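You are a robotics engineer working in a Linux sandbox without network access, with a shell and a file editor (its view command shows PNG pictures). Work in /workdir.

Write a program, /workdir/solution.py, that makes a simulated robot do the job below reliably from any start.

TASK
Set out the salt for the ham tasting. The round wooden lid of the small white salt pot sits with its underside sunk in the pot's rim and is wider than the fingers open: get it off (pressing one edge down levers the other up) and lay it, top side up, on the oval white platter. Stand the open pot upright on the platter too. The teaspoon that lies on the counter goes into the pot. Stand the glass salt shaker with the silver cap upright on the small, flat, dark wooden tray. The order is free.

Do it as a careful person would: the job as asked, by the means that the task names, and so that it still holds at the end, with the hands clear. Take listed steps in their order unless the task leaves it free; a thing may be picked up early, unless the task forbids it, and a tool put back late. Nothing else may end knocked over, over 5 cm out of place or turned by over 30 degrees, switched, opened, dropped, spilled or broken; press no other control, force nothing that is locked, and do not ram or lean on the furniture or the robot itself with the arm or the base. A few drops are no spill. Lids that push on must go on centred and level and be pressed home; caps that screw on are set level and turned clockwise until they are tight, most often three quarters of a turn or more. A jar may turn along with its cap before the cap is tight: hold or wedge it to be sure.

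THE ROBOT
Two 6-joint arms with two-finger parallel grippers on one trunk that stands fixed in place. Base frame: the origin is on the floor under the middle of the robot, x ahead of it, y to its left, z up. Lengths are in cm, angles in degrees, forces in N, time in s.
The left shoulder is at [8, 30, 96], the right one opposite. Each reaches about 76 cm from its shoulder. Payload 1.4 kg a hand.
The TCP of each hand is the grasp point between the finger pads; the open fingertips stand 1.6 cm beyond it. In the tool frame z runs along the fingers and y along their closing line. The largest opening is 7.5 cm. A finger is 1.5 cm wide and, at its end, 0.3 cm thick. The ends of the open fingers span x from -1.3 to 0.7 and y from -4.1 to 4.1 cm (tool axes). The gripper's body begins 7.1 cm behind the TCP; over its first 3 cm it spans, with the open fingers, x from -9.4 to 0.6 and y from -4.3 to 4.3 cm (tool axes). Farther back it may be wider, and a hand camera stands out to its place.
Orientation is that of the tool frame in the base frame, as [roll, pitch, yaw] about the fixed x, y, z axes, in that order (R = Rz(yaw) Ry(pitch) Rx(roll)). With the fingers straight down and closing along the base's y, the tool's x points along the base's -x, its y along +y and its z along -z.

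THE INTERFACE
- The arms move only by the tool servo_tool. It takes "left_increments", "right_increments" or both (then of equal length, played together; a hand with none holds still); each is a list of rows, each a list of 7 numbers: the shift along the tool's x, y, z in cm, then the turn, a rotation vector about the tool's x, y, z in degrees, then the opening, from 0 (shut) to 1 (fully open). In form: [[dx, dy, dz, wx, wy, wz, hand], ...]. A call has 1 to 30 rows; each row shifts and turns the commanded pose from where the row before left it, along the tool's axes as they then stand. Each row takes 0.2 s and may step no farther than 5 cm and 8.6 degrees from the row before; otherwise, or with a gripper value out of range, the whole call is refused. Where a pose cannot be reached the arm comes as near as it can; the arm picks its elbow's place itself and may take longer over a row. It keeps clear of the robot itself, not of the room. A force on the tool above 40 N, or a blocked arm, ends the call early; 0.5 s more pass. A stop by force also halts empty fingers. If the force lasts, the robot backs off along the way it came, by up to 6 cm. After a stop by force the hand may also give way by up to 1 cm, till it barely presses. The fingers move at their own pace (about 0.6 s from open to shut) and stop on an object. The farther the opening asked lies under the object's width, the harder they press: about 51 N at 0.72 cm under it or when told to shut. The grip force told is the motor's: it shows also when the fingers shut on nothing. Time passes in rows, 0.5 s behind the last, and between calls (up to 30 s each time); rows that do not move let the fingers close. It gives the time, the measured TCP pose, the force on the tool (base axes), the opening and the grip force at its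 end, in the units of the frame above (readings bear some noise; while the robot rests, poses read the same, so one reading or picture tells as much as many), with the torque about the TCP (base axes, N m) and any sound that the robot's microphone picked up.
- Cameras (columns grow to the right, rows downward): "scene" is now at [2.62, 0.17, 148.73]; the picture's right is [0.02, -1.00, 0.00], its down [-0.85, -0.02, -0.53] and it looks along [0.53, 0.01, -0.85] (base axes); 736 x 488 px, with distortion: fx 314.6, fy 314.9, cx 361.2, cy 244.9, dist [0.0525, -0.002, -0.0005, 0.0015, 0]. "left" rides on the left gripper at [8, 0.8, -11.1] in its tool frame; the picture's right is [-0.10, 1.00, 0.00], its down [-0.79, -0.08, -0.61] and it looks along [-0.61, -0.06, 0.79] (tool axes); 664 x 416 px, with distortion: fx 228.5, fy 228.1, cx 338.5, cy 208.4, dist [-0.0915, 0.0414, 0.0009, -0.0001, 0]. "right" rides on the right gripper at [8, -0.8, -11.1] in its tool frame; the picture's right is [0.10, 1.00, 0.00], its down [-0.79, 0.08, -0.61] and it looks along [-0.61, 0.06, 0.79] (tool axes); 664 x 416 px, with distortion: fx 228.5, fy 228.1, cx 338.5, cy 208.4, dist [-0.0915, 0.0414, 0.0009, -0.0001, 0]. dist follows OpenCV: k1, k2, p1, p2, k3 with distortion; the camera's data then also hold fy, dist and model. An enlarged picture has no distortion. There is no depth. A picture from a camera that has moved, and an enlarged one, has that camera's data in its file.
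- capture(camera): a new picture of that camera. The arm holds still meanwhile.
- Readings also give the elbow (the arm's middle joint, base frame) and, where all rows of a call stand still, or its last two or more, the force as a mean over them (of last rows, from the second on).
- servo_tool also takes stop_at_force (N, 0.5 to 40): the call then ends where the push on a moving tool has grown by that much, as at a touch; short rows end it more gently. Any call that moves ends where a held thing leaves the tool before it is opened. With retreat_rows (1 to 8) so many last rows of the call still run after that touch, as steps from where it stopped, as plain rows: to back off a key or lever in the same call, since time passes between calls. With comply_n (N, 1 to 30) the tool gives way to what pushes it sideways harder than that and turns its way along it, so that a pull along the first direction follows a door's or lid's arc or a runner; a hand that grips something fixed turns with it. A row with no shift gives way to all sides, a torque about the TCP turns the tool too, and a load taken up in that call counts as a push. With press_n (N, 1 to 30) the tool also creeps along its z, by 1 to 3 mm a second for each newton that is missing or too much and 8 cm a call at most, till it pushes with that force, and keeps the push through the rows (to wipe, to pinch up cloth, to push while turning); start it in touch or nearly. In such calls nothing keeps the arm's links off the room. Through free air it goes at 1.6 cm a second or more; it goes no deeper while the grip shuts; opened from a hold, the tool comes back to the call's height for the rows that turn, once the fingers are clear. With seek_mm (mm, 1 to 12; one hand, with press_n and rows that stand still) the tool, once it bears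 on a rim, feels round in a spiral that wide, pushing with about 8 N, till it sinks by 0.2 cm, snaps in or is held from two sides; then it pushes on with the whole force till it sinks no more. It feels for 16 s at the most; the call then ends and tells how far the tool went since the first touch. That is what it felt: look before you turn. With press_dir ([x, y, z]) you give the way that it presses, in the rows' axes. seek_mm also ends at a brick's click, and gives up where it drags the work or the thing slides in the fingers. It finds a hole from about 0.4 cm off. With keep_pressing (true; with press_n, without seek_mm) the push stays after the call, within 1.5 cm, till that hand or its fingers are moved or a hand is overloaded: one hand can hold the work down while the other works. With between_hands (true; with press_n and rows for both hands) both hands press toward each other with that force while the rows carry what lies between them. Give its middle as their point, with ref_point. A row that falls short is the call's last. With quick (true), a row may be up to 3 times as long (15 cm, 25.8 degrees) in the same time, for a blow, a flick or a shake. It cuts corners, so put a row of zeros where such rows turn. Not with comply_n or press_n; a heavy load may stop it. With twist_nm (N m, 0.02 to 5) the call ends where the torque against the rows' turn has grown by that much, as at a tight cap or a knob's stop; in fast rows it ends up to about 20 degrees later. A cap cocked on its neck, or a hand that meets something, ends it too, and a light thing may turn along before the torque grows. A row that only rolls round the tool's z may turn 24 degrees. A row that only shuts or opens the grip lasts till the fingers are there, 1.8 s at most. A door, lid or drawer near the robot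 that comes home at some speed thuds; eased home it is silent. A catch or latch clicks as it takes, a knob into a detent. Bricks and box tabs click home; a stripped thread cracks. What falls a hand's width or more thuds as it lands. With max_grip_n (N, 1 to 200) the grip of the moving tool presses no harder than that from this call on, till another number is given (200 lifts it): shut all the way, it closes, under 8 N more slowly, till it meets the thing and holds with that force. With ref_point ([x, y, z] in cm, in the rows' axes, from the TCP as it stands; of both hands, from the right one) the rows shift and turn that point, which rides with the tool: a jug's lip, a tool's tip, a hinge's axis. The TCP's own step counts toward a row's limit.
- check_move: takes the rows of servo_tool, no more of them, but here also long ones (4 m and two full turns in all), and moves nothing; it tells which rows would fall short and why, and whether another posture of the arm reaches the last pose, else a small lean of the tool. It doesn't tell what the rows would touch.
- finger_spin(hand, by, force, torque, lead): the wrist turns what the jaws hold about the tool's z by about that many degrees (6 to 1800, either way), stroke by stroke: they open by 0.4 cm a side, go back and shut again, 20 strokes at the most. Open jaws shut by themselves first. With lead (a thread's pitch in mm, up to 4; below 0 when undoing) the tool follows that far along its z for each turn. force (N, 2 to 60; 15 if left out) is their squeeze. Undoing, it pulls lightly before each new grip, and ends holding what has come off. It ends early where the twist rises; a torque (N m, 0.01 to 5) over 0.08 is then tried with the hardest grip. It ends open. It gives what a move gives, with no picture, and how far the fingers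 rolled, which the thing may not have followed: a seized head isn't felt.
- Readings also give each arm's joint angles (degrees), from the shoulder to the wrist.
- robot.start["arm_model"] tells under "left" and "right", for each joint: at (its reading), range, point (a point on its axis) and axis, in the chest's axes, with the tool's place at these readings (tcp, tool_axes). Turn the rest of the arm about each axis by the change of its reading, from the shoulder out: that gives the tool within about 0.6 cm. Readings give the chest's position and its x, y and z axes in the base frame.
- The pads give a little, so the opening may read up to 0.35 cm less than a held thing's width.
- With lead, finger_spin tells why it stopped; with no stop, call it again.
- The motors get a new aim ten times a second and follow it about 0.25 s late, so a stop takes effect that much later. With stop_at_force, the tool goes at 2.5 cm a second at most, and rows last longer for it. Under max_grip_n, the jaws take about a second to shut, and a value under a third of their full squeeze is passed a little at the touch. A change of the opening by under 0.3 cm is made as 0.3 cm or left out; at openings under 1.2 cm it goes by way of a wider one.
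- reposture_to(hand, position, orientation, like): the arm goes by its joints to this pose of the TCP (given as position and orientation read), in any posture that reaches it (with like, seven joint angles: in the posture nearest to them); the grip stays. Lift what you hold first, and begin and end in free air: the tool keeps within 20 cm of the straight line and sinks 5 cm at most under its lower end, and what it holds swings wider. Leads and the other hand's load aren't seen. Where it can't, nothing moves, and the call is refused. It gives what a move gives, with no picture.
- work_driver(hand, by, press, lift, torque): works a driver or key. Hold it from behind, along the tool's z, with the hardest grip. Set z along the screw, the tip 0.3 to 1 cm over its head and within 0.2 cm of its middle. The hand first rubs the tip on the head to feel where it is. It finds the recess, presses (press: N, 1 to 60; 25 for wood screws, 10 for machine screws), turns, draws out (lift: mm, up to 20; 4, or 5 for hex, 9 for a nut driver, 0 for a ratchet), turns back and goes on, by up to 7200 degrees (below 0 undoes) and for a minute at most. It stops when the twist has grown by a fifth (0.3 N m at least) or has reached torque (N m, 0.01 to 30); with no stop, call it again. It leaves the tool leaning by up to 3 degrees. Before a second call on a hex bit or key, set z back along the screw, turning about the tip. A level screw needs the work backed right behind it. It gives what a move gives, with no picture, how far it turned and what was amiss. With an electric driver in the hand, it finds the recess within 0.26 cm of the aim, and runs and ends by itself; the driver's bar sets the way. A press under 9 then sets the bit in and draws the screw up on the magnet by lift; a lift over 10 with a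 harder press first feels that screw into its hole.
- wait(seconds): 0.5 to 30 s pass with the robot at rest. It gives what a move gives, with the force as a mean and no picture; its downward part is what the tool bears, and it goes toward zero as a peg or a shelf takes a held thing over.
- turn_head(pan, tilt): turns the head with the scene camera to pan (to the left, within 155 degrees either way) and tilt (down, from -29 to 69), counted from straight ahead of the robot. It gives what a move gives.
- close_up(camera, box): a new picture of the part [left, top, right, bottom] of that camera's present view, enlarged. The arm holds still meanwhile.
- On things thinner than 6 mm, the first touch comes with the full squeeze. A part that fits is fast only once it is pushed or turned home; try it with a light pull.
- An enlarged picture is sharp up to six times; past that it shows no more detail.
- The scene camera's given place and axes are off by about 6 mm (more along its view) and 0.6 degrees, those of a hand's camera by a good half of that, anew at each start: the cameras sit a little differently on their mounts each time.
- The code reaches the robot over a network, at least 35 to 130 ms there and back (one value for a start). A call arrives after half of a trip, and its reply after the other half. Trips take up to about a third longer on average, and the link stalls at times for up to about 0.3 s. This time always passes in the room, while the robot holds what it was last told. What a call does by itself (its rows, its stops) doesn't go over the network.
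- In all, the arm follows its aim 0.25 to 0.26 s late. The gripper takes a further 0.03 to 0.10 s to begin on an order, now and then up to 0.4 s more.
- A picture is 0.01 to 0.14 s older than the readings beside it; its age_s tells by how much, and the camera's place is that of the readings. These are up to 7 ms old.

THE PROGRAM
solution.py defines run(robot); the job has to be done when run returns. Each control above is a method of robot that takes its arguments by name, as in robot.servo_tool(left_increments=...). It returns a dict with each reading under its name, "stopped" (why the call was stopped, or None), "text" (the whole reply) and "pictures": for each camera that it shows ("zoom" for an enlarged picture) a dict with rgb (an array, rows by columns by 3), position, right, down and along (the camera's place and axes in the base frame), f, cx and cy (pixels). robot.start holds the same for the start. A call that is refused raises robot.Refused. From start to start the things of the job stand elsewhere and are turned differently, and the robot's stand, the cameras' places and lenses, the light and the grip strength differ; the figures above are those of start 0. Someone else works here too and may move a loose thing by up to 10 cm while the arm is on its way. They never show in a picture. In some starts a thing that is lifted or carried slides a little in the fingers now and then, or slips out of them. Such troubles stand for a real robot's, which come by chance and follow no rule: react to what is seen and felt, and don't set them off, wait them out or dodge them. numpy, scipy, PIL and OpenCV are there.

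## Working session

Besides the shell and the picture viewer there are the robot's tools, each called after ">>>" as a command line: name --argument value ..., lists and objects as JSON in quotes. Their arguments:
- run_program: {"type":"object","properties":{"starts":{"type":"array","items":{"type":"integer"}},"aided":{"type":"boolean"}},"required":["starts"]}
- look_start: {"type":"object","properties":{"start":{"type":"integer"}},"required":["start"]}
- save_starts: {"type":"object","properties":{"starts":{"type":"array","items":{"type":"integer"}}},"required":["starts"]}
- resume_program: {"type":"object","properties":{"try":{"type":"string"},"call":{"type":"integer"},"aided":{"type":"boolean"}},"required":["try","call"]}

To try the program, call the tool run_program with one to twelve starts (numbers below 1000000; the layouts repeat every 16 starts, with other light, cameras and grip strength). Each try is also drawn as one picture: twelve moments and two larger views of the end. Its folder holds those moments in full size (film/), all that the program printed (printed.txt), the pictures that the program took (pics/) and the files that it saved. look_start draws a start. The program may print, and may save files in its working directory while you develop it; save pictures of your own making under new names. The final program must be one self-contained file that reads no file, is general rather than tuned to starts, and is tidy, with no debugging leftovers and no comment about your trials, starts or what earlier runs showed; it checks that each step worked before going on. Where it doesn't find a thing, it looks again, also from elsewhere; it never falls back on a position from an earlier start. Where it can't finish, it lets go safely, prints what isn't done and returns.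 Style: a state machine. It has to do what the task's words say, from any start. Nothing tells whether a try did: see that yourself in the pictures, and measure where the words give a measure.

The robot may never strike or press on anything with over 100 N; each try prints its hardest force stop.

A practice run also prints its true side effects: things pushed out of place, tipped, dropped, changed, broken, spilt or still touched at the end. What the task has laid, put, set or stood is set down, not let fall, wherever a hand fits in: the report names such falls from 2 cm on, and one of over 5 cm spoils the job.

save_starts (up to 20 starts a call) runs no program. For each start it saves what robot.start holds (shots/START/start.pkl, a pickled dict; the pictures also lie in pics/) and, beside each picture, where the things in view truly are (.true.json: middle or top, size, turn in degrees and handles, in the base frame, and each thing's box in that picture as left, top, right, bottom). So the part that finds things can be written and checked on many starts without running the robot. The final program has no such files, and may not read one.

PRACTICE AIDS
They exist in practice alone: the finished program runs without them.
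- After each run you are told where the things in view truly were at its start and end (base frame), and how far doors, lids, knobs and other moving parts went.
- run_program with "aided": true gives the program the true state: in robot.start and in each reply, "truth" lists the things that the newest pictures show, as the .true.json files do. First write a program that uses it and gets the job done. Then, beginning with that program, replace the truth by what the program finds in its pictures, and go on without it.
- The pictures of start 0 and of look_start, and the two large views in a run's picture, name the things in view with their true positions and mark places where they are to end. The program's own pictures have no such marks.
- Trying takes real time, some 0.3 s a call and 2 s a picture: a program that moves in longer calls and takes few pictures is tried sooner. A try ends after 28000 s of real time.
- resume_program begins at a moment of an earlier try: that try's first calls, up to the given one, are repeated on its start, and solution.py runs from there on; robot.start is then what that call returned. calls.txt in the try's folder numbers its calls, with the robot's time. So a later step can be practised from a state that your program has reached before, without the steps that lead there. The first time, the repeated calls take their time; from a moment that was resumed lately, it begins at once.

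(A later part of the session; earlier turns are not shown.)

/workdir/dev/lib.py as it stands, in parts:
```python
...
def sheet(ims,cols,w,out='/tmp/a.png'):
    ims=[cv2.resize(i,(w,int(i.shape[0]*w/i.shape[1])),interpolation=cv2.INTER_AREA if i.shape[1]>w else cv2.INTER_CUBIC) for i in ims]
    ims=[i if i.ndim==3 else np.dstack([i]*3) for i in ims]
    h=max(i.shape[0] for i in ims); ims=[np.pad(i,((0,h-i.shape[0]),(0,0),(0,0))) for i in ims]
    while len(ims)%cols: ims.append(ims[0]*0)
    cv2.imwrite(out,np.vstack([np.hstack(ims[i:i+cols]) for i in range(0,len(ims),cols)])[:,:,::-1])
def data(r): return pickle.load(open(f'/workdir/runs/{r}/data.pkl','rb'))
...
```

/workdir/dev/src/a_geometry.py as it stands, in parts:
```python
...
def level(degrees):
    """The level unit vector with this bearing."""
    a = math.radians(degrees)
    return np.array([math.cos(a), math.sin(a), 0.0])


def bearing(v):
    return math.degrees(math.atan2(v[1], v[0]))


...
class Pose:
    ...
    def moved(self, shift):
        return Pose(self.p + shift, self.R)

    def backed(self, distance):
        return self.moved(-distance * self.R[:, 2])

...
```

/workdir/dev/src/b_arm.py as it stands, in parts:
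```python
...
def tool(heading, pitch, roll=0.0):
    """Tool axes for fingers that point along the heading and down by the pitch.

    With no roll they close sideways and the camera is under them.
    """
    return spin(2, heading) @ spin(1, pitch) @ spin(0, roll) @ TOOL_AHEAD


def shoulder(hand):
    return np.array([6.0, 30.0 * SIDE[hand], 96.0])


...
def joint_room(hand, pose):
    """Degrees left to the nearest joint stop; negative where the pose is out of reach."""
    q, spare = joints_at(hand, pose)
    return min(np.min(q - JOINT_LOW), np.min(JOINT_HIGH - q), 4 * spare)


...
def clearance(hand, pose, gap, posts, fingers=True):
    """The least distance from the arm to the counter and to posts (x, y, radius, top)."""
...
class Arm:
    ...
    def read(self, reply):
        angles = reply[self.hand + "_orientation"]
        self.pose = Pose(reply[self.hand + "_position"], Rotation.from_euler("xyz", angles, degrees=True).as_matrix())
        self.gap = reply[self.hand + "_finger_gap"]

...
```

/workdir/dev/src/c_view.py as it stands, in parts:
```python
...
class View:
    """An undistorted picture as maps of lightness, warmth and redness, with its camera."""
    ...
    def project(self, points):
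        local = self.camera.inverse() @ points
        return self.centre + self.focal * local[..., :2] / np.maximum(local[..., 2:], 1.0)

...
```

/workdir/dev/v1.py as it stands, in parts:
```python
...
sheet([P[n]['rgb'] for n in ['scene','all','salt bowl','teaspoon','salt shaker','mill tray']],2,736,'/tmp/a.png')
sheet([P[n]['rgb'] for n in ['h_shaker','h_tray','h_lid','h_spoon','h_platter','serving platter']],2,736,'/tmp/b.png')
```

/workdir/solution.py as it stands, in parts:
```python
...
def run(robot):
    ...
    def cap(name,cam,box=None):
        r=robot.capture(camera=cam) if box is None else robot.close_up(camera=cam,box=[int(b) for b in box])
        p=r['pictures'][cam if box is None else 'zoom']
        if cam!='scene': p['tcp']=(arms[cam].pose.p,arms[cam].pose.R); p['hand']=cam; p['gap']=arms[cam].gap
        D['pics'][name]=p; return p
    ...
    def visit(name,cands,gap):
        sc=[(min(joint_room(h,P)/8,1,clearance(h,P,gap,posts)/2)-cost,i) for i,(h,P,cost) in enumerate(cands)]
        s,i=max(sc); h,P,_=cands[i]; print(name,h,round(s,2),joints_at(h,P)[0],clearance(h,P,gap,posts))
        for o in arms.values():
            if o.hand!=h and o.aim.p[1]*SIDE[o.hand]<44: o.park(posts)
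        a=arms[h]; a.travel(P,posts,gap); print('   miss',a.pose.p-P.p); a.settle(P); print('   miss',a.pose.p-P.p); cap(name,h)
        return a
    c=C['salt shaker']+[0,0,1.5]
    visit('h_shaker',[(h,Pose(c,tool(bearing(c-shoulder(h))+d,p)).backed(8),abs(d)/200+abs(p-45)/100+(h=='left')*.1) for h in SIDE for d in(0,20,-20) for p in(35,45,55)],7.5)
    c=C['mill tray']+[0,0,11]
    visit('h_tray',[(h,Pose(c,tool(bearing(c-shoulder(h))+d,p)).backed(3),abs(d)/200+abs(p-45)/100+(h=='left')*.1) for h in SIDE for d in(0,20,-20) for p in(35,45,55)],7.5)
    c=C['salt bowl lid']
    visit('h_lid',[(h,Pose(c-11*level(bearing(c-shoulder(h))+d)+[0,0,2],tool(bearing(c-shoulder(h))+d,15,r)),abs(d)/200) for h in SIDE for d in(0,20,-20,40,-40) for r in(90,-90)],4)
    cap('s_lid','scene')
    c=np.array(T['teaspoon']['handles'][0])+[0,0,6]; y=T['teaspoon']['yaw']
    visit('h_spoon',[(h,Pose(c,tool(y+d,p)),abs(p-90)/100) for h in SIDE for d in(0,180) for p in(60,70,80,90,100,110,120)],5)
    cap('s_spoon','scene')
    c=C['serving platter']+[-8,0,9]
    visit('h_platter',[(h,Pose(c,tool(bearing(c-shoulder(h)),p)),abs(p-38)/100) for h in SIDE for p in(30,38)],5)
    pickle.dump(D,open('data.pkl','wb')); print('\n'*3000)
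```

View /tmp/a.png

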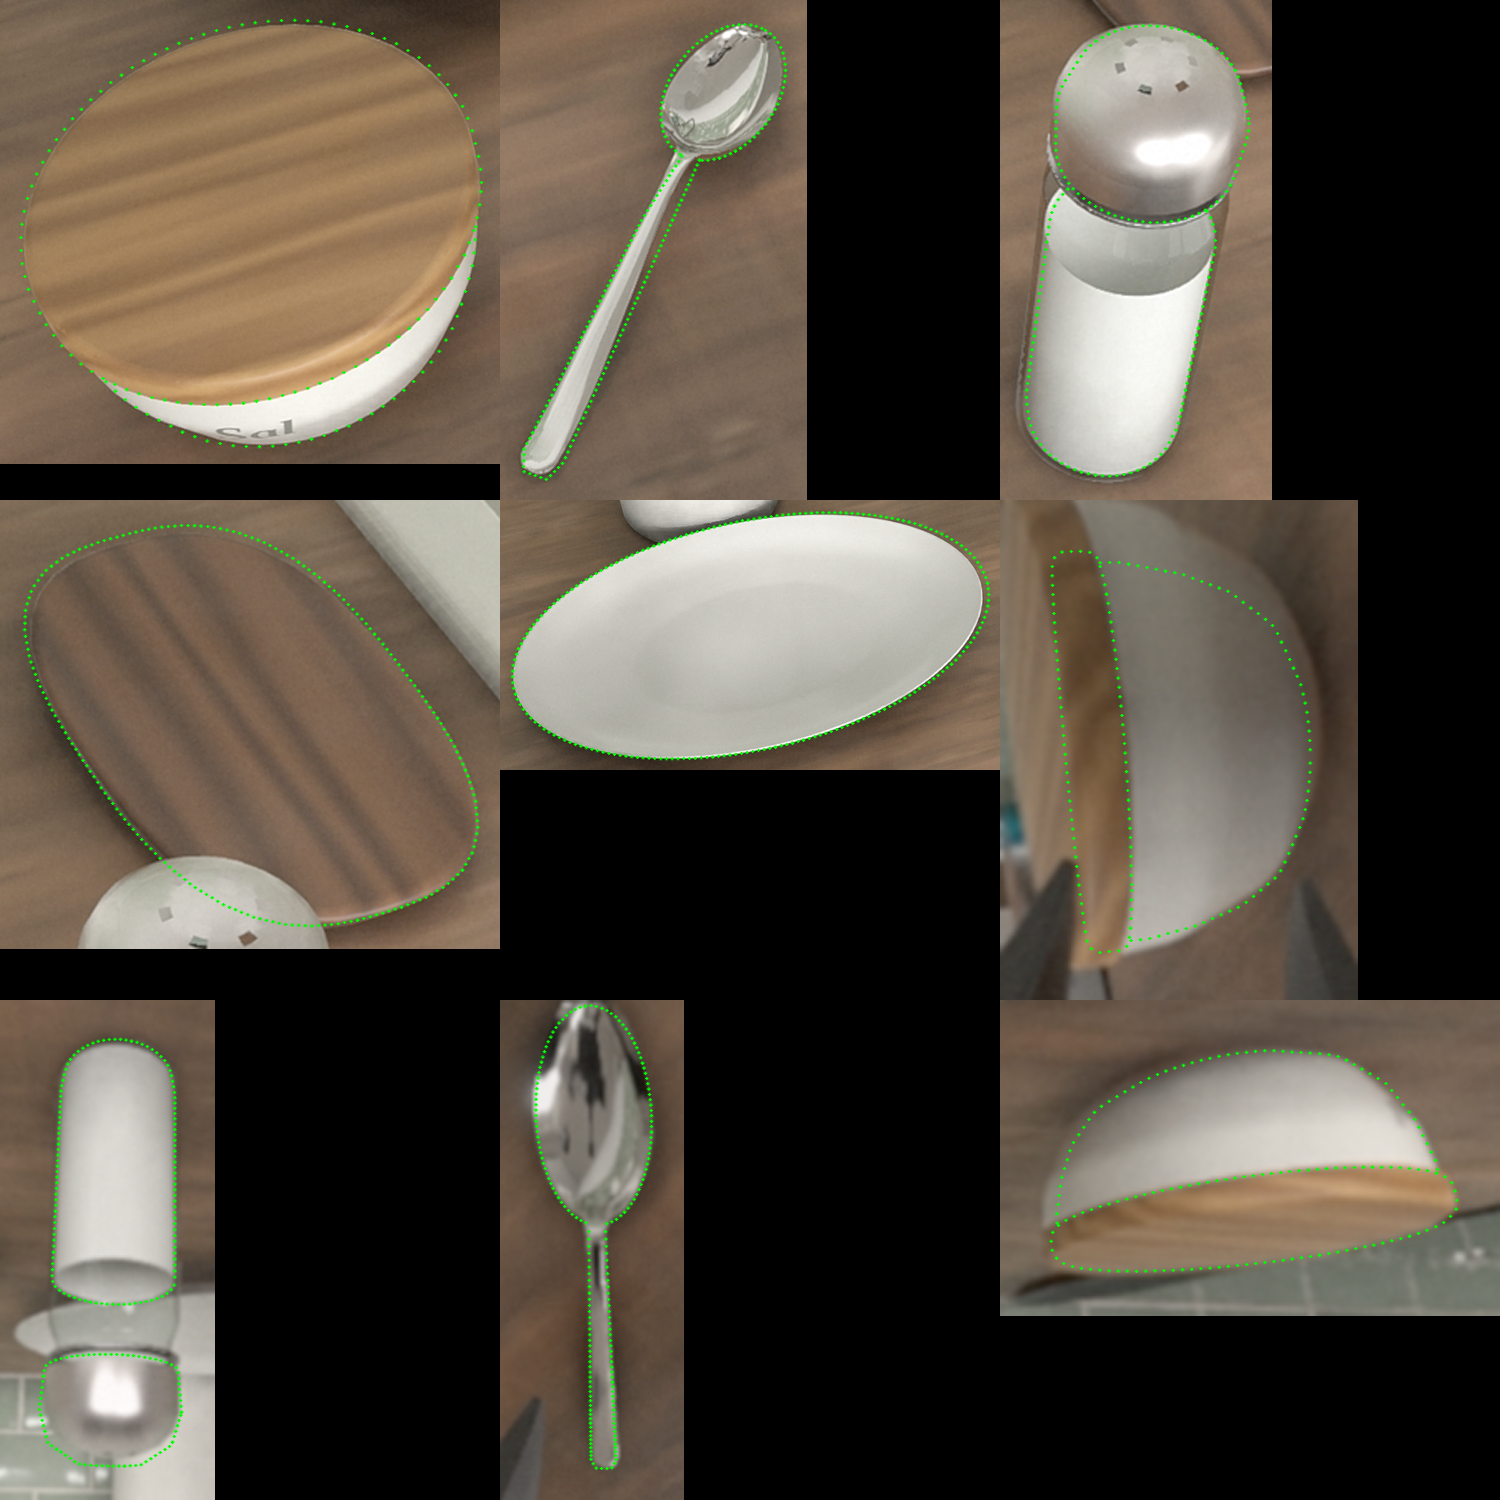

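```bash
cd /workdir; python - <<'E'
s=open('solution.py').read()
s=s.replace("""    c=C['mill tray']+[0,0,11]
    visit('h_tray',[(h,Pose(c,tool(bearing(c-shoulder(h))+d,p)).backed(3)""","""    c=C['mill tray']+[0,0,9]
    visit('h_tray',[(h,Pose(c-8*level(bearing(c-shoulder(h))+d),tool(bearing(c-shoulder(h))+d,p))""")
s=s.replace("""for d in(0,20,-20) for p in(35,45,55)],7.5)
    c=C['salt bowl lid']""","""for d in(0,20,-20,40,-40) for p in(35,45,55)],7.5)
    c=C['salt bowl lid']""")
s=s.replace("cap('s_lid','scene')","""a=[a for a in arms.values() if abs(a.aim.p[1])<44 or a.aim.p[0]>22][0]
    a.go(a.aim.moved(2.5*level(bearing(a.aim.R[:,2]))+[0,0,-1])); cap('h_lid2',a.hand)""")
s=s.replace("    cap('s_spoon','scene')\n","")
s=s.replace("s,i=max(sc); h,P,_=cands[i];","s,i=max(sc); h,P,_=cands[i]\n        if joint_room(h,P)<2 or clearance(h,P,gap,posts)<1.5: print('skip',name); return\n       ")
open('solution.py','w').write(s)
E
sed -n 20,40p solution.py; cp solution.py dev/probe1.py
```

```text
    zoom('all',mid,28)
    for n,half in (('salt bowl',9),('teaspoon',9),('salt shaker',10),('mill tray',9),('serving platter',15)): zoom(n,C[n],half)
    for h in SIDE: cap('park_'+h,h)
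    posts=[(*C['salt bowl'][:2],6.3,97.3),(*C['salt shaker'][:2],2.3,104)]+[(C['serving platter'][0],C['serving platter'][1]+d,12,92.8) for d in(-6,6)]
    def visit(name,cands,gap):
        sc=[(min(joint_room(h,P)/8,1,clearance(h,P,gap,posts)/2)-cost,i) for i,(h,P,cost) in enumerate(cands)]
        s,i=max(sc); h,P,_=cands[i]
        if joint_room(h,P)<2 or clearance(h,P,gap,posts)<1.5: print('skip',name); return
        print(name,h,round(s,2),joints_at(h,P)[0],clearance(h,P,gap,posts))
        for o in arms.values():
            if o.hand!=h and o.aim.p[1]*SIDE[o.hand]<44: o.park(posts)
        a=arms[h]; a.travel(P,posts,gap); print('   miss',a.pose.p-P.p); a.settle(P); print('   miss',a.pose.p-P.p); cap(name,h)
        return a
    c=C['salt shaker']+[0,0,1.5]
    visit('h_shaker',[(h,Pose(c,tool(bearing(c-shoulder(h))+d,p)).backed(8),abs(d)/200+abs(p-45)/100+(h=='left')*.1) for h in SIDE for d in(0,20,-20) for p in(35,45,55)],7.5)
    c=C['mill tray']+[0,0,9]
    visit('h_tray',[(h,Pose(c-8*level(bearing(c-shoulder(h))+d),tool(bearing(c-shoulder(h))+d,p)),abs(d)/200+abs(p-45)/100+(h=='left')*.1) for h in SIDE for d in(0,20,-20,40,-40) for p in(35,45,55)],7.5)
    c=C['salt bowl lid']
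    visit('h_lid',[(h,Pose(c-11*level(bearing(c-shoulder(h))+d)+[0,0,2],tool(bearing(c-shoulder(h))+d,15,r)),abs(d)/200) for h in SIDE for d in(0,20,-20,40,-40) for r in(90,-90)],4)
    a=[a for a in arms.values() if abs(a.aim.p[1])<44 or a.aim.p[0]>22][0]
    a.go(a.aim.moved(2.5*level(bearing(a.aim.R[:,2]))+[0,0,-1])); cap('h_lid2',a.hand)
```

>>> run_program --starts '[17,18,19,20,21,22,23,26]' --aided true

```text
start 17: the program ran to its end; ended at 62 s after 36 calls; force stops 0; side effects: none; picture: runs/013_start17/film.png
truly, at the start (base frame, cm): salt bowl lid middle [50.0, 34.8, 96.4], turned -90.0 degrees; serving platter middle [69.5, 17.8, 91.4], turned -90.0 degrees; teaspoon middle [46.4, 15.5, 90.7], turned 93.0 degrees; salt bowl middle [50.0, 34.8, 93.0], turned -90.0 degrees; salt shaker middle [47.8, 3.4, 96.1], turned 53.0 degrees; mill tray middle [49.4, -15.9, 90.4], turned -46.0 degrees; hob four zone key middle [45.8, 73.8, 90.6], slid to -0.0 (shut 0.0, open 0.2); hob three zone key middle [45.8, 77.8, 90.6], slid to -0.0 (shut 0.0, open 0.2); hob two zone key middle [45.8, 81.8, 90.6], slid to -0.0 (shut 0.0, open 0.2); hob one zone key middle [45.8, 85.8, 90.6], slid to -0.0 (shut 0.0, open 0.2); hob plus key middle [45.8, 91.8, 90.6], slid to -0.0 (shut 0.0, open 0.2); salt shaker cap middle [47.8, 3.4, 102.6], turned 53.0 degrees
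truly, at the end (base frame, cm): salt bowl lid middle [50.0, 34.8, 96.4], turned -90.0 degrees; serving platter middle [69.5, 17.8, 91.4], turned -90.0 degrees; teaspoon middle [55.5, 15.9, 90.7], turned 103.0 degrees; salt bowl middle [50.0, 34.8, 93.0], turned -90.0 degrees; salt shaker middle [47.8, 3.4, 96.1], turned 53.0 degrees; mill tray middle [49.4, -15.9, 90.4], turned -46.0 degrees; salt shaker cap middle [47.8, 3.4, 102.6], turned 53.0 degrees; big kitchen roll middle [90.0, 16.8, 101.4], turned -90.0 degrees; spoon rest middle [81.3, 48.5, 91.0], turned -90.0 degrees; linen top drawer middle [56.9, 11.5, 58.0], slid to 0.0 (shut 0.0, open 41.0)
truly, parts that move: hob four zone key slides from 0 (shut) to 2 (open) mm: -0 at the start, -0 to -0 on the way, -0 at the end; hob three zone key slides from 0 (shut) to 2 (open) mm: -0 at the start, -0 to -0 on the way, -0 at the end; hob two zone key slides from 0 (shut) to 2 (open) mm: -0 at the start, -0 to -0 on the way, -0 at the end; hob one zone key slides from 0 (shut) to 2 (open) mm: -0 at the start, -0 to -0 on the way, -0 at the end; hob plus key slides from 0 (shut) to 2 (open) mm: -0 at the start, -0 to -0 on the way, -0 at the end; linen top drawer slides from 0 (shut) to 410 (open) mm: 0 at the start, 0 to 0 on the way, 0 at the end; tap spout turns from 0 (shut) to 55 (open) degrees: 0 at the start, 0 to 0 on the way, 0 at the end

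start 18: the program ran to its end; ended at 78 s after 45 calls; force stops 0; side effects: none; picture: runs/013_start18/film.png
truly, at the start (base frame, cm): salt bowl lid middle [41.9, 17.0, 96.4], turned -90.0 degrees; serving platter middle [61.4, 0.0, 91.4], turned -90.0 degrees; teaspoon middle [39.1, -1.6, 90.7], turned -59.0 degrees; salt bowl middle [41.9, 17.0, 93.0], turned -90.0 degrees; salt shaker middle [45.1, -14.2, 96.1], turned -83.0 degrees; mill tray middle [51.8, -29.4, 90.4], turned -128.0 degrees; hob four zone key middle [40.8, 58.8, 90.6], slid to -0.0 (shut 0.0, open 0.2); hob three zone key middle [40.8, 62.8, 90.6], slid to -0.0 (shut 0.0, open 0.2); salt shaker cap middle [45.1, -14.2, 102.6], turned -83.0 degrees
truly, at the end (base frame, cm): salt bowl lid middle [41.9, 17.0, 96.4], turned -90.0 degrees; serving platter middle [61.4, 0.0, 91.4], turned -90.0 degrees; teaspoon middle [45.0, -5.3, 90.7], turned -55.0 degrees; salt bowl middle [41.9, 17.0, 93.0], turned -90.0 degrees; salt shaker middle [45.1, -14.2, 96.1], turned -83.0 degrees; mill tray middle [51.8, -29.4, 90.4], turned -128.0 degrees; salt shaker cap middle [45.1, -14.2, 102.6], turned -83.0 degrees; big kitchen roll middle [81.9, -1.0, 101.4], turned -90.0 degrees; hob four zone key middle [40.8, 58.8, 90.6], slid to -0.0 (shut 0.0, open 0.2); spoon rest middle [76.3, 33.5, 91.0], turned -90.0 degrees; linen top drawer middle [51.9, -3.5, 58.0], slid to 0.0 (shut 0.0, open 41.0)
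truly, parts that move: hob four zone key slides from 0 (shut) to 2 (open) mm: -0 at the start, -0 to -0 on the way, -0 at the end; hob three zone key slides from 0 (shut) to 2 (open) mm: -0 at the start, -0 to -0 on the way, -0 at the end; hob two zone key slides from 0 (shut) to 2 (open) mm: -0 at the start, -0 to -0 on the way, -0 at the end; hob one zone key slides from 0 (shut) to 2 (open) mm: -0 at the start, -0 to -0 on the way, -0 at the end; hob plus key slides from 0 (shut) to 2 (open) mm: -0 at the start, -0 to -0 on the way, -0 at the end; linen top drawer slides from 0 (shut) to 410 (open) mm: 0 at the start, 0 to 0 on the way, 0 at the end

start 19: the program ran to its end; ended at 52 s after 36 calls; force stops 0; side effects: none; picture: runs/013_start19/film.png
truly, at the start (base frame, cm): salt bowl lid middle [50.0, 4.2, 96.4], turned -90.0 degrees; serving platter middle [69.5, -12.8, 91.4], turned -90.0 degrees; teaspoon middle [44.6, -7.1, 90.7], turned 13.0 degrees; salt bowl middle [50.0, 4.2, 93.0], turned -90.0 degrees; salt shaker middle [52.5, -22.2, 96.1], turned 124.0 degrees; mill tray middle [47.9, -34.8, 90.4], turned -81.0 degrees; salt shaker cap middle [52.5, -22.2, 102.6], turned 124.0 degrees; hob four zone key middle [45.8, 53.8, 90.6], slid to -0.0 (shut 0.0, open 0.2); hob three zone key middle [45.8, 57.8, 90.6], slid to -0.0 (shut 0.0, open 0.2)
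truly, at the end (base frame, cm): salt bowl lid middle [50.0, 4.2, 96.4], turned -90.0 degrees; serving platter middle [69.5, -12.8, 91.4], turned -90.0 degrees; teaspoon middle [44.6, -7.1, 90.7], turned 13.0 degrees; salt bowl middle [50.0, 4.2, 93.0], turned -90.0 degrees; salt shaker middle [52.5, -22.2, 96.1], turned 124.0 degrees; mill tray middle [47.9, -34.8, 90.4], turned -81.0 degrees; salt shaker cap middle [52.5, -22.2, 102.6], turned 124.0 degrees; big kitchen roll middle [90.0, -13.8, 101.4], turned -90.0 degrees; hob four zone key middle [45.8, 53.8, 90.6], slid to -0.0 (shut 0.0, open 0.2); hob three zone key middle [45.8, 57.8, 90.6], slid to -0.0 (shut 0.0, open 0.2); hob two zone key middle [45.8, 61.8, 90.6], slid to -0.0 (shut 0.0, open 0.2); hob one zone key middle [45.8, 65.8, 90.6], slid to -0.0 (shut 0.0, open 0.2); hob plus key middle [45.8, 71.8, 90.6], slid to -0.0 (shut 0.0, open 0.2); hob minus key middle [45.8, 75.8, 90.6], slid to -0.0 (shut 0.0, open 0.2); linen top drawer middle [56.9, -8.5, 58.0], slid to 0.0 (shut 0.0, open 41.0)
truly, parts that move: hob four zone key slides from 0 (shut) to 2 (open) mm: -0 at the start, -0 to -0 on the way, -0 at the end; hob three zone key slides from 0 (shut) to 2 (open) mm: -0 at the start, -0 to -0 on the way, -0 at the end; hob two zone key slides from 0 (shut) to 2 (open) mm: -0 at the start, -0 to -0 on the way, -0 at the end; hob one zone key slides from 0 (shut) to 2 (open) mm: -0 at the start, -0 to -0 on the way, -0 at the end; hob plus key slides from 0 (shut) to 2 (open) mm: -0 at the start, -0 to -0 on the way, -0 at the end; hob minus key slides from 0 (shut) to 2 (open) mm: -0 at the start, -0 to -0 on the way, -0 at the end; linen top drawer slides from 0 (shut) to 410 (open) mm: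 0 at the start, 0 to 0 on the way, 0 at the end

start 20: the program ran to its end; ended at 65 s after 38 calls; force stops 0; side effects: none; picture: runs/013_start20/film.png
truly, at the start (base frame, cm): salt bowl lid middle [45.0, 13.1, 96.4], turned -90.0 degrees; serving platter middle [64.5, -3.9, 91.4], turned -90.0 degrees; teaspoon middle [39.9, -2.2, 90.7], turned 35.0 degrees; salt bowl middle [45.0, 13.1, 93.0], turned -90.0 degrees; salt shaker middle [39.4, -12.8, 96.1], turned -5.0 degrees; mill tray middle [50.1, -33.4, 90.4], turned 34.0 degrees; hob four zone key middle [40.8, 48.8, 90.6], slid to -0.0 (shut 0.0, open 0.2); hob three zone key middle [40.8, 52.8, 90.6], slid to -0.0 (shut 0.0, open 0.2); hob two zone key middle [40.8, 56.8, 90.6], slid to -0.0 (shut 0.0, open 0.2); hob one zone key middle [40.8, 60.8, 90.6], slid to -0.0 (shut 0.0, open 0.2); salt shaker cap middle [39.4, -12.8, 102.6], turned -5.0 degrees; hob top drawer middle [54.3, 62.0, 71.1], slid to 0.0 (shut 0.0, open 41.0)
truly, at the end (base frame, cm): salt bowl lid middle [45.0, 13.1, 96.4], turned -90.0 degrees; serving platter middle [64.5, -3.9, 91.4], turned -90.0 degrees; teaspoon middle [39.9, -2.2, 90.7], turned 35.0 degrees; salt bowl middle [45.0, 13.1, 93.0], turned -90.0 degrees; salt shaker middle [39.4, -12.8, 96.1], turned -5.0 degrees; mill tray middle [50.1, -33.4, 90.4], turned 34.0 degrees; salt shaker cap middle [39.4, -12.8, 102.6], turned -5.0 degrees; big kitchen roll middle [85.0, -4.9, 101.4], turned -90.0 degrees; spoon rest middle [76.3, 23.5, 91.0], turned -90.0 degrees; linen top drawer middle [51.9, -13.5, 58.0], slid to 0.0 (shut 0.0, open 41.0)
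truly, parts that move: hob four zone key slides from 0 (shut) to 2 (open) mm: -0 at the start, -0 to -0 on the way, -0 at the end; hob three zone key slides from 0 (shut) to 2 (open) mm: -0 at the start, -0 to -0 on the way, -0 at the end; hob two zone key slides from 0 (shut) to 2 (open) mm: -0 at the start, -0 to -0 on the way, -0 at the end; hob one zone key slides from 0 (shut) to 2 (open) mm: -0 at the start, -0 to -0 on the way, -0 at the end; hob top drawer slides from 0 (shut) to 410 (open) mm: 0 at the start, 0 to 0 on the way, 0 at the end; hob plus key slides from 0 (shut) to 2 (open) mm: -0 at the start, -0 to -0 on the way, -0 at the end; hob minus key slides from 0 (shut) to 2 (open) mm: -0 at the start, -0 to -0 on the way, -0 at the end; hob power key slides from 0 (shut) to 2 (open) mm: -0 at the start, -0 to -0 on the way, -0 at the end

start 21: the program ran to its end; ended at 63 s after 36 calls; force stops 0; side effects: none; picture: runs/013_start21/film.png
truly, at the start (base frame, cm): salt bowl lid middle [46.9, 32.0, 96.4], turned -90.0 degrees; serving platter middle [66.4, 15.0, 91.4], turned -90.0 degrees; teaspoon middle [45.7, 18.5, 90.7], turned -135.0 degrees; salt bowl middle [46.9, 32.0, 93.0], turned -90.0 degrees; salt shaker middle [45.0, 3.3, 96.1], turned 64.0 degrees; mill tray middle [57.1, -14.3, 90.4], turned -18.0 degrees; hob four zone key middle [45.8, 73.8, 90.6], slid to -0.0 (shut 0.0, open 0.2); hob three zone key middle [45.8, 77.8, 90.6], slid to -0.0 (shut 0.0, open 0.2); hob two zone key middle [45.8, 81.8, 90.6], slid to -0.0 (shut 0.0, open 0.2); hob one zone key middle [45.8, 85.8, 90.6], slid to -0.0 (shut 0.0, open 0.2); hob plus key middle [45.8, 91.8, 90.6], slid to -0.0 (shut 0.0, open 0.2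); salt shaker cap middle [45.0, 3.3, 102.6], turned 64.0 degrees; hob minus key middle [45.8, 95.8, 90.6], slid to -0.0 (shut 0.0, open 0.2); hob power key middle [45.8, 99.8, 90.6], slid to -0.0 (shut 0.0, open 0.2)
truly, at the end (base frame, cm): salt bowl lid middle [46.9, 32.0, 96.4], turned -90.0 degrees; serving platter middle [66.4, 15.0, 91.4], turned -90.0 degrees; teaspoon middle [45.7, 18.5, 90.7], turned -135.0 degrees; salt bowl middle [46.9, 32.0, 93.0], turned -90.0 degrees; salt shaker middle [45.0, 3.3, 96.1], turned 64.0 degrees; mill tray middle [57.1, -14.3, 90.4], turned -18.0 degrees; salt shaker cap middle [45.0, 3.3, 102.6], turned 64.0 degrees; big kitchen roll middle [86.9, 14.0, 101.4], turned -90.0 degrees; spoon rest middle [81.3, 48.5, 91.0], turned -90.0 degrees; linen top drawer middle [56.9, 11.5, 58.0], slid to 0.0 (shut 0.0, open 41.0)
truly, parts that move: hob four zone key slides from 0 (shut) to 2 (open) mm: -0 at the start, -0 to -0 on the way, -0 at the end; hob three zone key slides from 0 (shut) to 2 (open) mm: -0 at the start, -0 to -0 on the way, -0 at the end; hob two zone key slides from 0 (shut) to 2 (open) mm: -0 at the start, -0 to -0 on the way, -0 at the end; hob one zone key slides from 0 (shut) to 2 (open) mm: -0 at the start, -0 to -0 on the way, -0 at the end; hob plus key slides from 0 (shut) to 2 (open) mm: -0 at the start, -0 to -0 on the way, -0 at the end; hob minus key slides from 0 (shut) to 2 (open) mm: -0 at the start, -0 to -0 on the way, -0 at the end; hob power key slides from 0 (shut) to 2 (open) mm: -0 at the start, -0 to -0 on the way, -0 at the end; linen top drawer slides from 0 (shut) to 410 (open) mm: 0 at the start, 0 to 0 on the way, 0 at the end

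start 22: the program ran to its end; ended at 57 s after 33 calls; force stops 0; side effects: none; picture: runs/013_start22/film.png
truly, at the start (base frame, cm): salt bowl lid middle [45.6, 12.0, 96.4], turned -90.0 degrees; serving platter middle [65.1, -5.0, 91.4], turned -90.0 degrees; teaspoon middle [46.8, -6.9, 90.7], turned -77.0 degrees; salt bowl middle [45.6, 12.0, 93.0], turned -90.0 degrees; salt shaker middle [42.4, -26.2, 96.1], turned 138.0 degrees; mill tray middle [57.9, -30.8, 90.4], turned 165.0 degrees; salt shaker cap middle [42.4, -26.2, 102.6], turned 138.0 degrees; hob four zone key middle [45.8, 53.8, 90.6], slid to -0.0 (shut 0.0, open 0.2); hob three zone key middle [45.8, 57.8, 90.6], slid to -0.0 (shut 0.0, open 0.2)
truly, at the end (base frame, cm): salt bowl lid middle [45.6, 12.0, 96.4], turned -90.0 degrees; serving platter middle [65.1, -5.0, 91.4], turned -90.0 degrees; teaspoon middle [46.8, -6.9, 90.7], turned -77.0 degrees; salt bowl middle [45.6, 12.0, 93.0], turned -90.0 degrees; salt shaker middle [42.4, -26.2, 96.1], turned 138.0 degrees; mill tray middle [57.9, -30.8, 90.4], turned 165.0 degrees; salt shaker cap middle [42.4, -26.2, 102.6], turned 138.0 degrees; big kitchen roll middle [85.6, -6.0, 101.4], turned -90.0 degrees; hob four zone key middle [45.8, 53.8, 90.6], slid to -0.0 (shut 0.0, open 0.2); hob three zone key middle [45.8, 57.8, 90.6], slid to -0.0 (shut 0.0, open 0.2); hob two zone key middle [45.8, 61.8, 90.6], slid to -0.0 (shut 0.0, open 0.2); hob one zone key middle [45.8, 65.8, 90.6], slid to -0.0 (shut 0.0, open 0.2); hob plus key middle [45.8, 71.8, 90.6], slid to -0.0 (shut 0.0, open 0.2); spoon rest middle [81.3, 28.5, 91.0], turned -90.0 degrees; linen top drawer middle [56.9, -8.5, 58.0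], slid to 0.0 (shut 0.0, open 41.0)
truly, parts that move: hob four zone key slides from 0 (shut) to 2 (open) mm: -0 at the start, -0 to -0 on the way, -0 at the end; hob three zone key slides from 0 (shut) to 2 (open) mm: -0 at the start, -0 to -0 on the way, -0 at the end; hob two zone key slides from 0 (shut) to 2 (open) mm: -0 at the start, -0 to -0 on the way, -0 at the end; hob one zone key slides from 0 (shut) to 2 (open) mm: -0 at the start, -0 to -0 on the way, -0 at the end; hob plus key slides from 0 (shut) to 2 (open) mm: -0 at the start, -0 to -0 on the way, -0 at the end; linen top drawer slides from 0 (shut) to 410 (open) mm: 0 at the start, 0 to 0 on the way, 0 at the end

start 23: the program ran to its end; ended at 63 s after 38 calls; force stops 0; side effects: none; picture: runs/013_start23/film.png
truly, at the start (base frame, cm): salt bowl lid middle [43.5, 22.0, 96.4], turned -90.0 degrees; serving platter middle [63.0, 5.0, 91.4], turned -90.0 degrees; teaspoon middle [43.3, 3.9, 90.7], turned -44.0 degrees; salt bowl middle [43.5, 22.0, 93.0], turned -90.0 degrees; salt shaker middle [45.8, -7.6, 96.1], turned 57.0 degrees; mill tray middle [65.2, -22.5, 90.4], turned -1.0 degrees; salt shaker cap middle [45.8, -7.6, 102.6], turned 57.0 degrees; hob four zone key middle [45.8, 63.8, 90.6], slid to -0.0 (shut 0.0, open 0.2); hob three zone key middle [45.8, 67.8, 90.6], slid to -0.0 (shut 0.0, open 0.2)
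truly, at the end (base frame, cm): salt bowl lid middle [43.5, 22.0, 96.4], turned -90.0 degrees; serving platter middle [63.0, 5.0, 91.4], turned -90.0 degrees; teaspoon middle [43.3, 3.9, 90.7], turned -44.0 degrees; salt bowl middle [43.5, 22.0, 93.0], turned -90.0 degrees; salt shaker middle [45.8, -7.6, 96.1], turned 57.0 degrees; mill tray middle [65.2, -22.5, 90.4], turned -1.0 degrees; salt shaker cap middle [45.8, -7.6, 102.6], turned 57.0 degrees; big kitchen roll middle [83.5, 4.0, 101.4], turned -90.0 degrees; linen top drawer middle [56.9, 1.5, 58.0], slid to 0.0 (shut 0.0, open 41.0); spoon rest middle [81.3, 38.5, 91.0], turned -90.0 degrees
truly, parts that move: hob four zone key slides from 0 (shut) to 2 (open) mm: -0 at the start, -0 to -0 on the way, -0 at the end; hob three zone key slides from 0 (shut) to 2 (open) mm: -0 at the start, -0 to -0 on the way, -0 at the end; hob two zone key slides from 0 (shut) to 2 (open) mm: -0 at the start, -0 to -0 on the way, -0 at the end; linen top drawer slides from 0 (shut) to 410 (open) mm: 0 at the start, 0 to 0 on the way, 0 at the end

start 26: the program ran to its end; ended at 54 s after 35 calls; force stops 0; side effects: none; picture: runs/013_start26/film.png
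truly, at the start (base frame, cm): salt bowl lid middle [50.0, -11.9, 96.4], turned -90.0 degrees; serving platter middle [69.5, -28.9, 91.4], turned -90.0 degrees; teaspoon middle [48.6, -33.5, 90.7], turned 160.0 degrees; salt bowl middle [50.0, -11.9, 93.0], turned -90.0 degrees; salt shaker middle [43.2, -43.1, 96.1], turned 95.0 degrees; mill tray middle [48.5, -55.2, 90.4], turned -71.0 degrees; hob four zone key middle [45.8, 33.8, 90.6], slid to -0.0 (shut 0.0, open 0.2); hob one zone key middle [45.8, 45.8, 90.6], slid to -0.0 (shut 0.0, open 0.2); hob plus key middle [45.8, 51.8, 90.6], slid to -0.0 (shut 0.0, open 0.2); hob minus key middle [45.8, 55.8, 90.6], slid to -0.0 (shut 0.0, open 0.2); hob top drawer middle [59.3, 47.0, 71.1], slid to 0.0 (shut 0.0, open 41.0); linen top drawer middle [56.9, -28.5, 58.0], slid to 0.0 (shut 0.0, open 41.0)
truly, at the end (base frame, cm): salt bowl lid middle [50.0, -11.9, 96.4], turned -90.0 degrees; serving platter middle [69.5, -28.9, 91.4], turned -90.0 degrees; teaspoon middle [48.6, -33.5, 90.7], turned 160.0 degrees; salt bowl middle [50.0, -11.9, 93.0], turned -90.0 degrees; salt shaker middle [43.2, -43.1, 96.1], turned 95.0 degrees; salt shaker cap middle [43.2, -43.1, 102.6], turned 95.0 degrees; big kitchen roll middle [90.0, -29.9, 101.4], turned -90.0 degrees; hob one zone key middle [45.8, 45.8, 90.6], slid to -0.0 (shut 0.0, open 0.2); hob plus key middle [45.8, 51.8, 90.6], slid to -0.0 (shut 0.0, open 0.2); hob two zone key middle [45.8, 41.8, 90.6], slid to -0.0 (shut 0.0, open 0.2); hob minus key middle [45.8, 55.8, 90.6], slid to -0.0 (shut 0.0, open 0.2); hob three zone key middle [45.8, 37.8, 90.6], slid to -0.0 (shut 0.0, open 0.2); hob power key middle [45.8, 59.8, 90.6], slid to -0.0 (shut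 0.0, open 0.2); hob four zone key middle [45.8, 33.8, 90.6], slid to -0.0 (shut 0.0, open 0.2); linen top drawer middle [56.9, -28.5, 58.0], slid to 0.0 (shut 0.0, open 41.0); spoon rest middle [81.3, 8.5, 91.0], turned -90.0 degrees
truly, parts that move: hob four zone key slides from 0 (shut) to 2 (open) mm: -0 at the start, -0 to -0 on the way, -0 at the end; hob one zone key slides from 0 (shut) to 2 (open) mm: -0 at the start, -0 to -0 on the way, -0 at the end; hob plus key slides from 0 (shut) to 2 (open) mm: -0 at the start, -0 to -0 on the way, -0 at the end; hob minus key slides from 0 (shut) to 2 (open) mm: -0 at the start, -0 to -0 on the way, -0 at the end; hob top drawer slides from 0 (shut) to 410 (open) mm: 0 at the start, 0 to 0 on the way, 0 at the end; linen top drawer slides from 0 (shut) to 410 (open) mm: 0 at the start, 0 to 0 on the way, 0 at the end; hob three zone key slides from 0 (shut) to 2 (open) mm: -0 at the start, -0 to -0 on the way, -0 at the end; hob two zone key slides from 0 (shut) to 2 (open) mm: -0 at the start, -0 to -0 on the way, -0 at the end
```

```bash
cd /workdir/dev; cat > v4.py <<'E'
from lib import *
ims=[]
for r in ['013_start17','013_start19','013_start22','013_start26']:
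    P=data(r)['pics']
    ims+=[P[n]['rgb'] for n in ('park_left','park_right','h_tray','h_lid2') if n in P]
sheet(ims,4,400,'/tmp/a.png')
P=data('013_start19')['pics']; p=P['h_platter']; v=View(p); T=Pose(*p['tcp']); g=p['gap']/2
im=cv2.resize(np.clip(255*(v.rgb[150:416,130:540]/255)**.6,0,255).astype(np.uint8),None,fx=3,fy=3,interpolation=cv2.INTER_CUBIC)
for s in(1,-1):
  for q in [(0.7,g,1.6),(-0.7,g,1.6),(0.7,g+.3,1.6),(1.4,g+2.2,-7.5),(0.6,g,-7.1),(-9,g,-7.1),(-4,g,-7.1),(0,g,0)]:
    u=(v.project(T@(np.array(q)*[1,s,1]))-[130,150]+.5)*3; cv2.circle(im,(int(u[0]),int(u[1])),2,(255,0,0),-1); cv2.putText(im,'%.1f,%.1f,%.1f'%(q[0],q[1]-g,q[2]),(int(u[0])+4,int(u[1])),0,.35,(255,255,0))
cv2.imwrite('/tmp/b.png',im[...,::-1])
E
python v4.py
```

```text
(no output)
```

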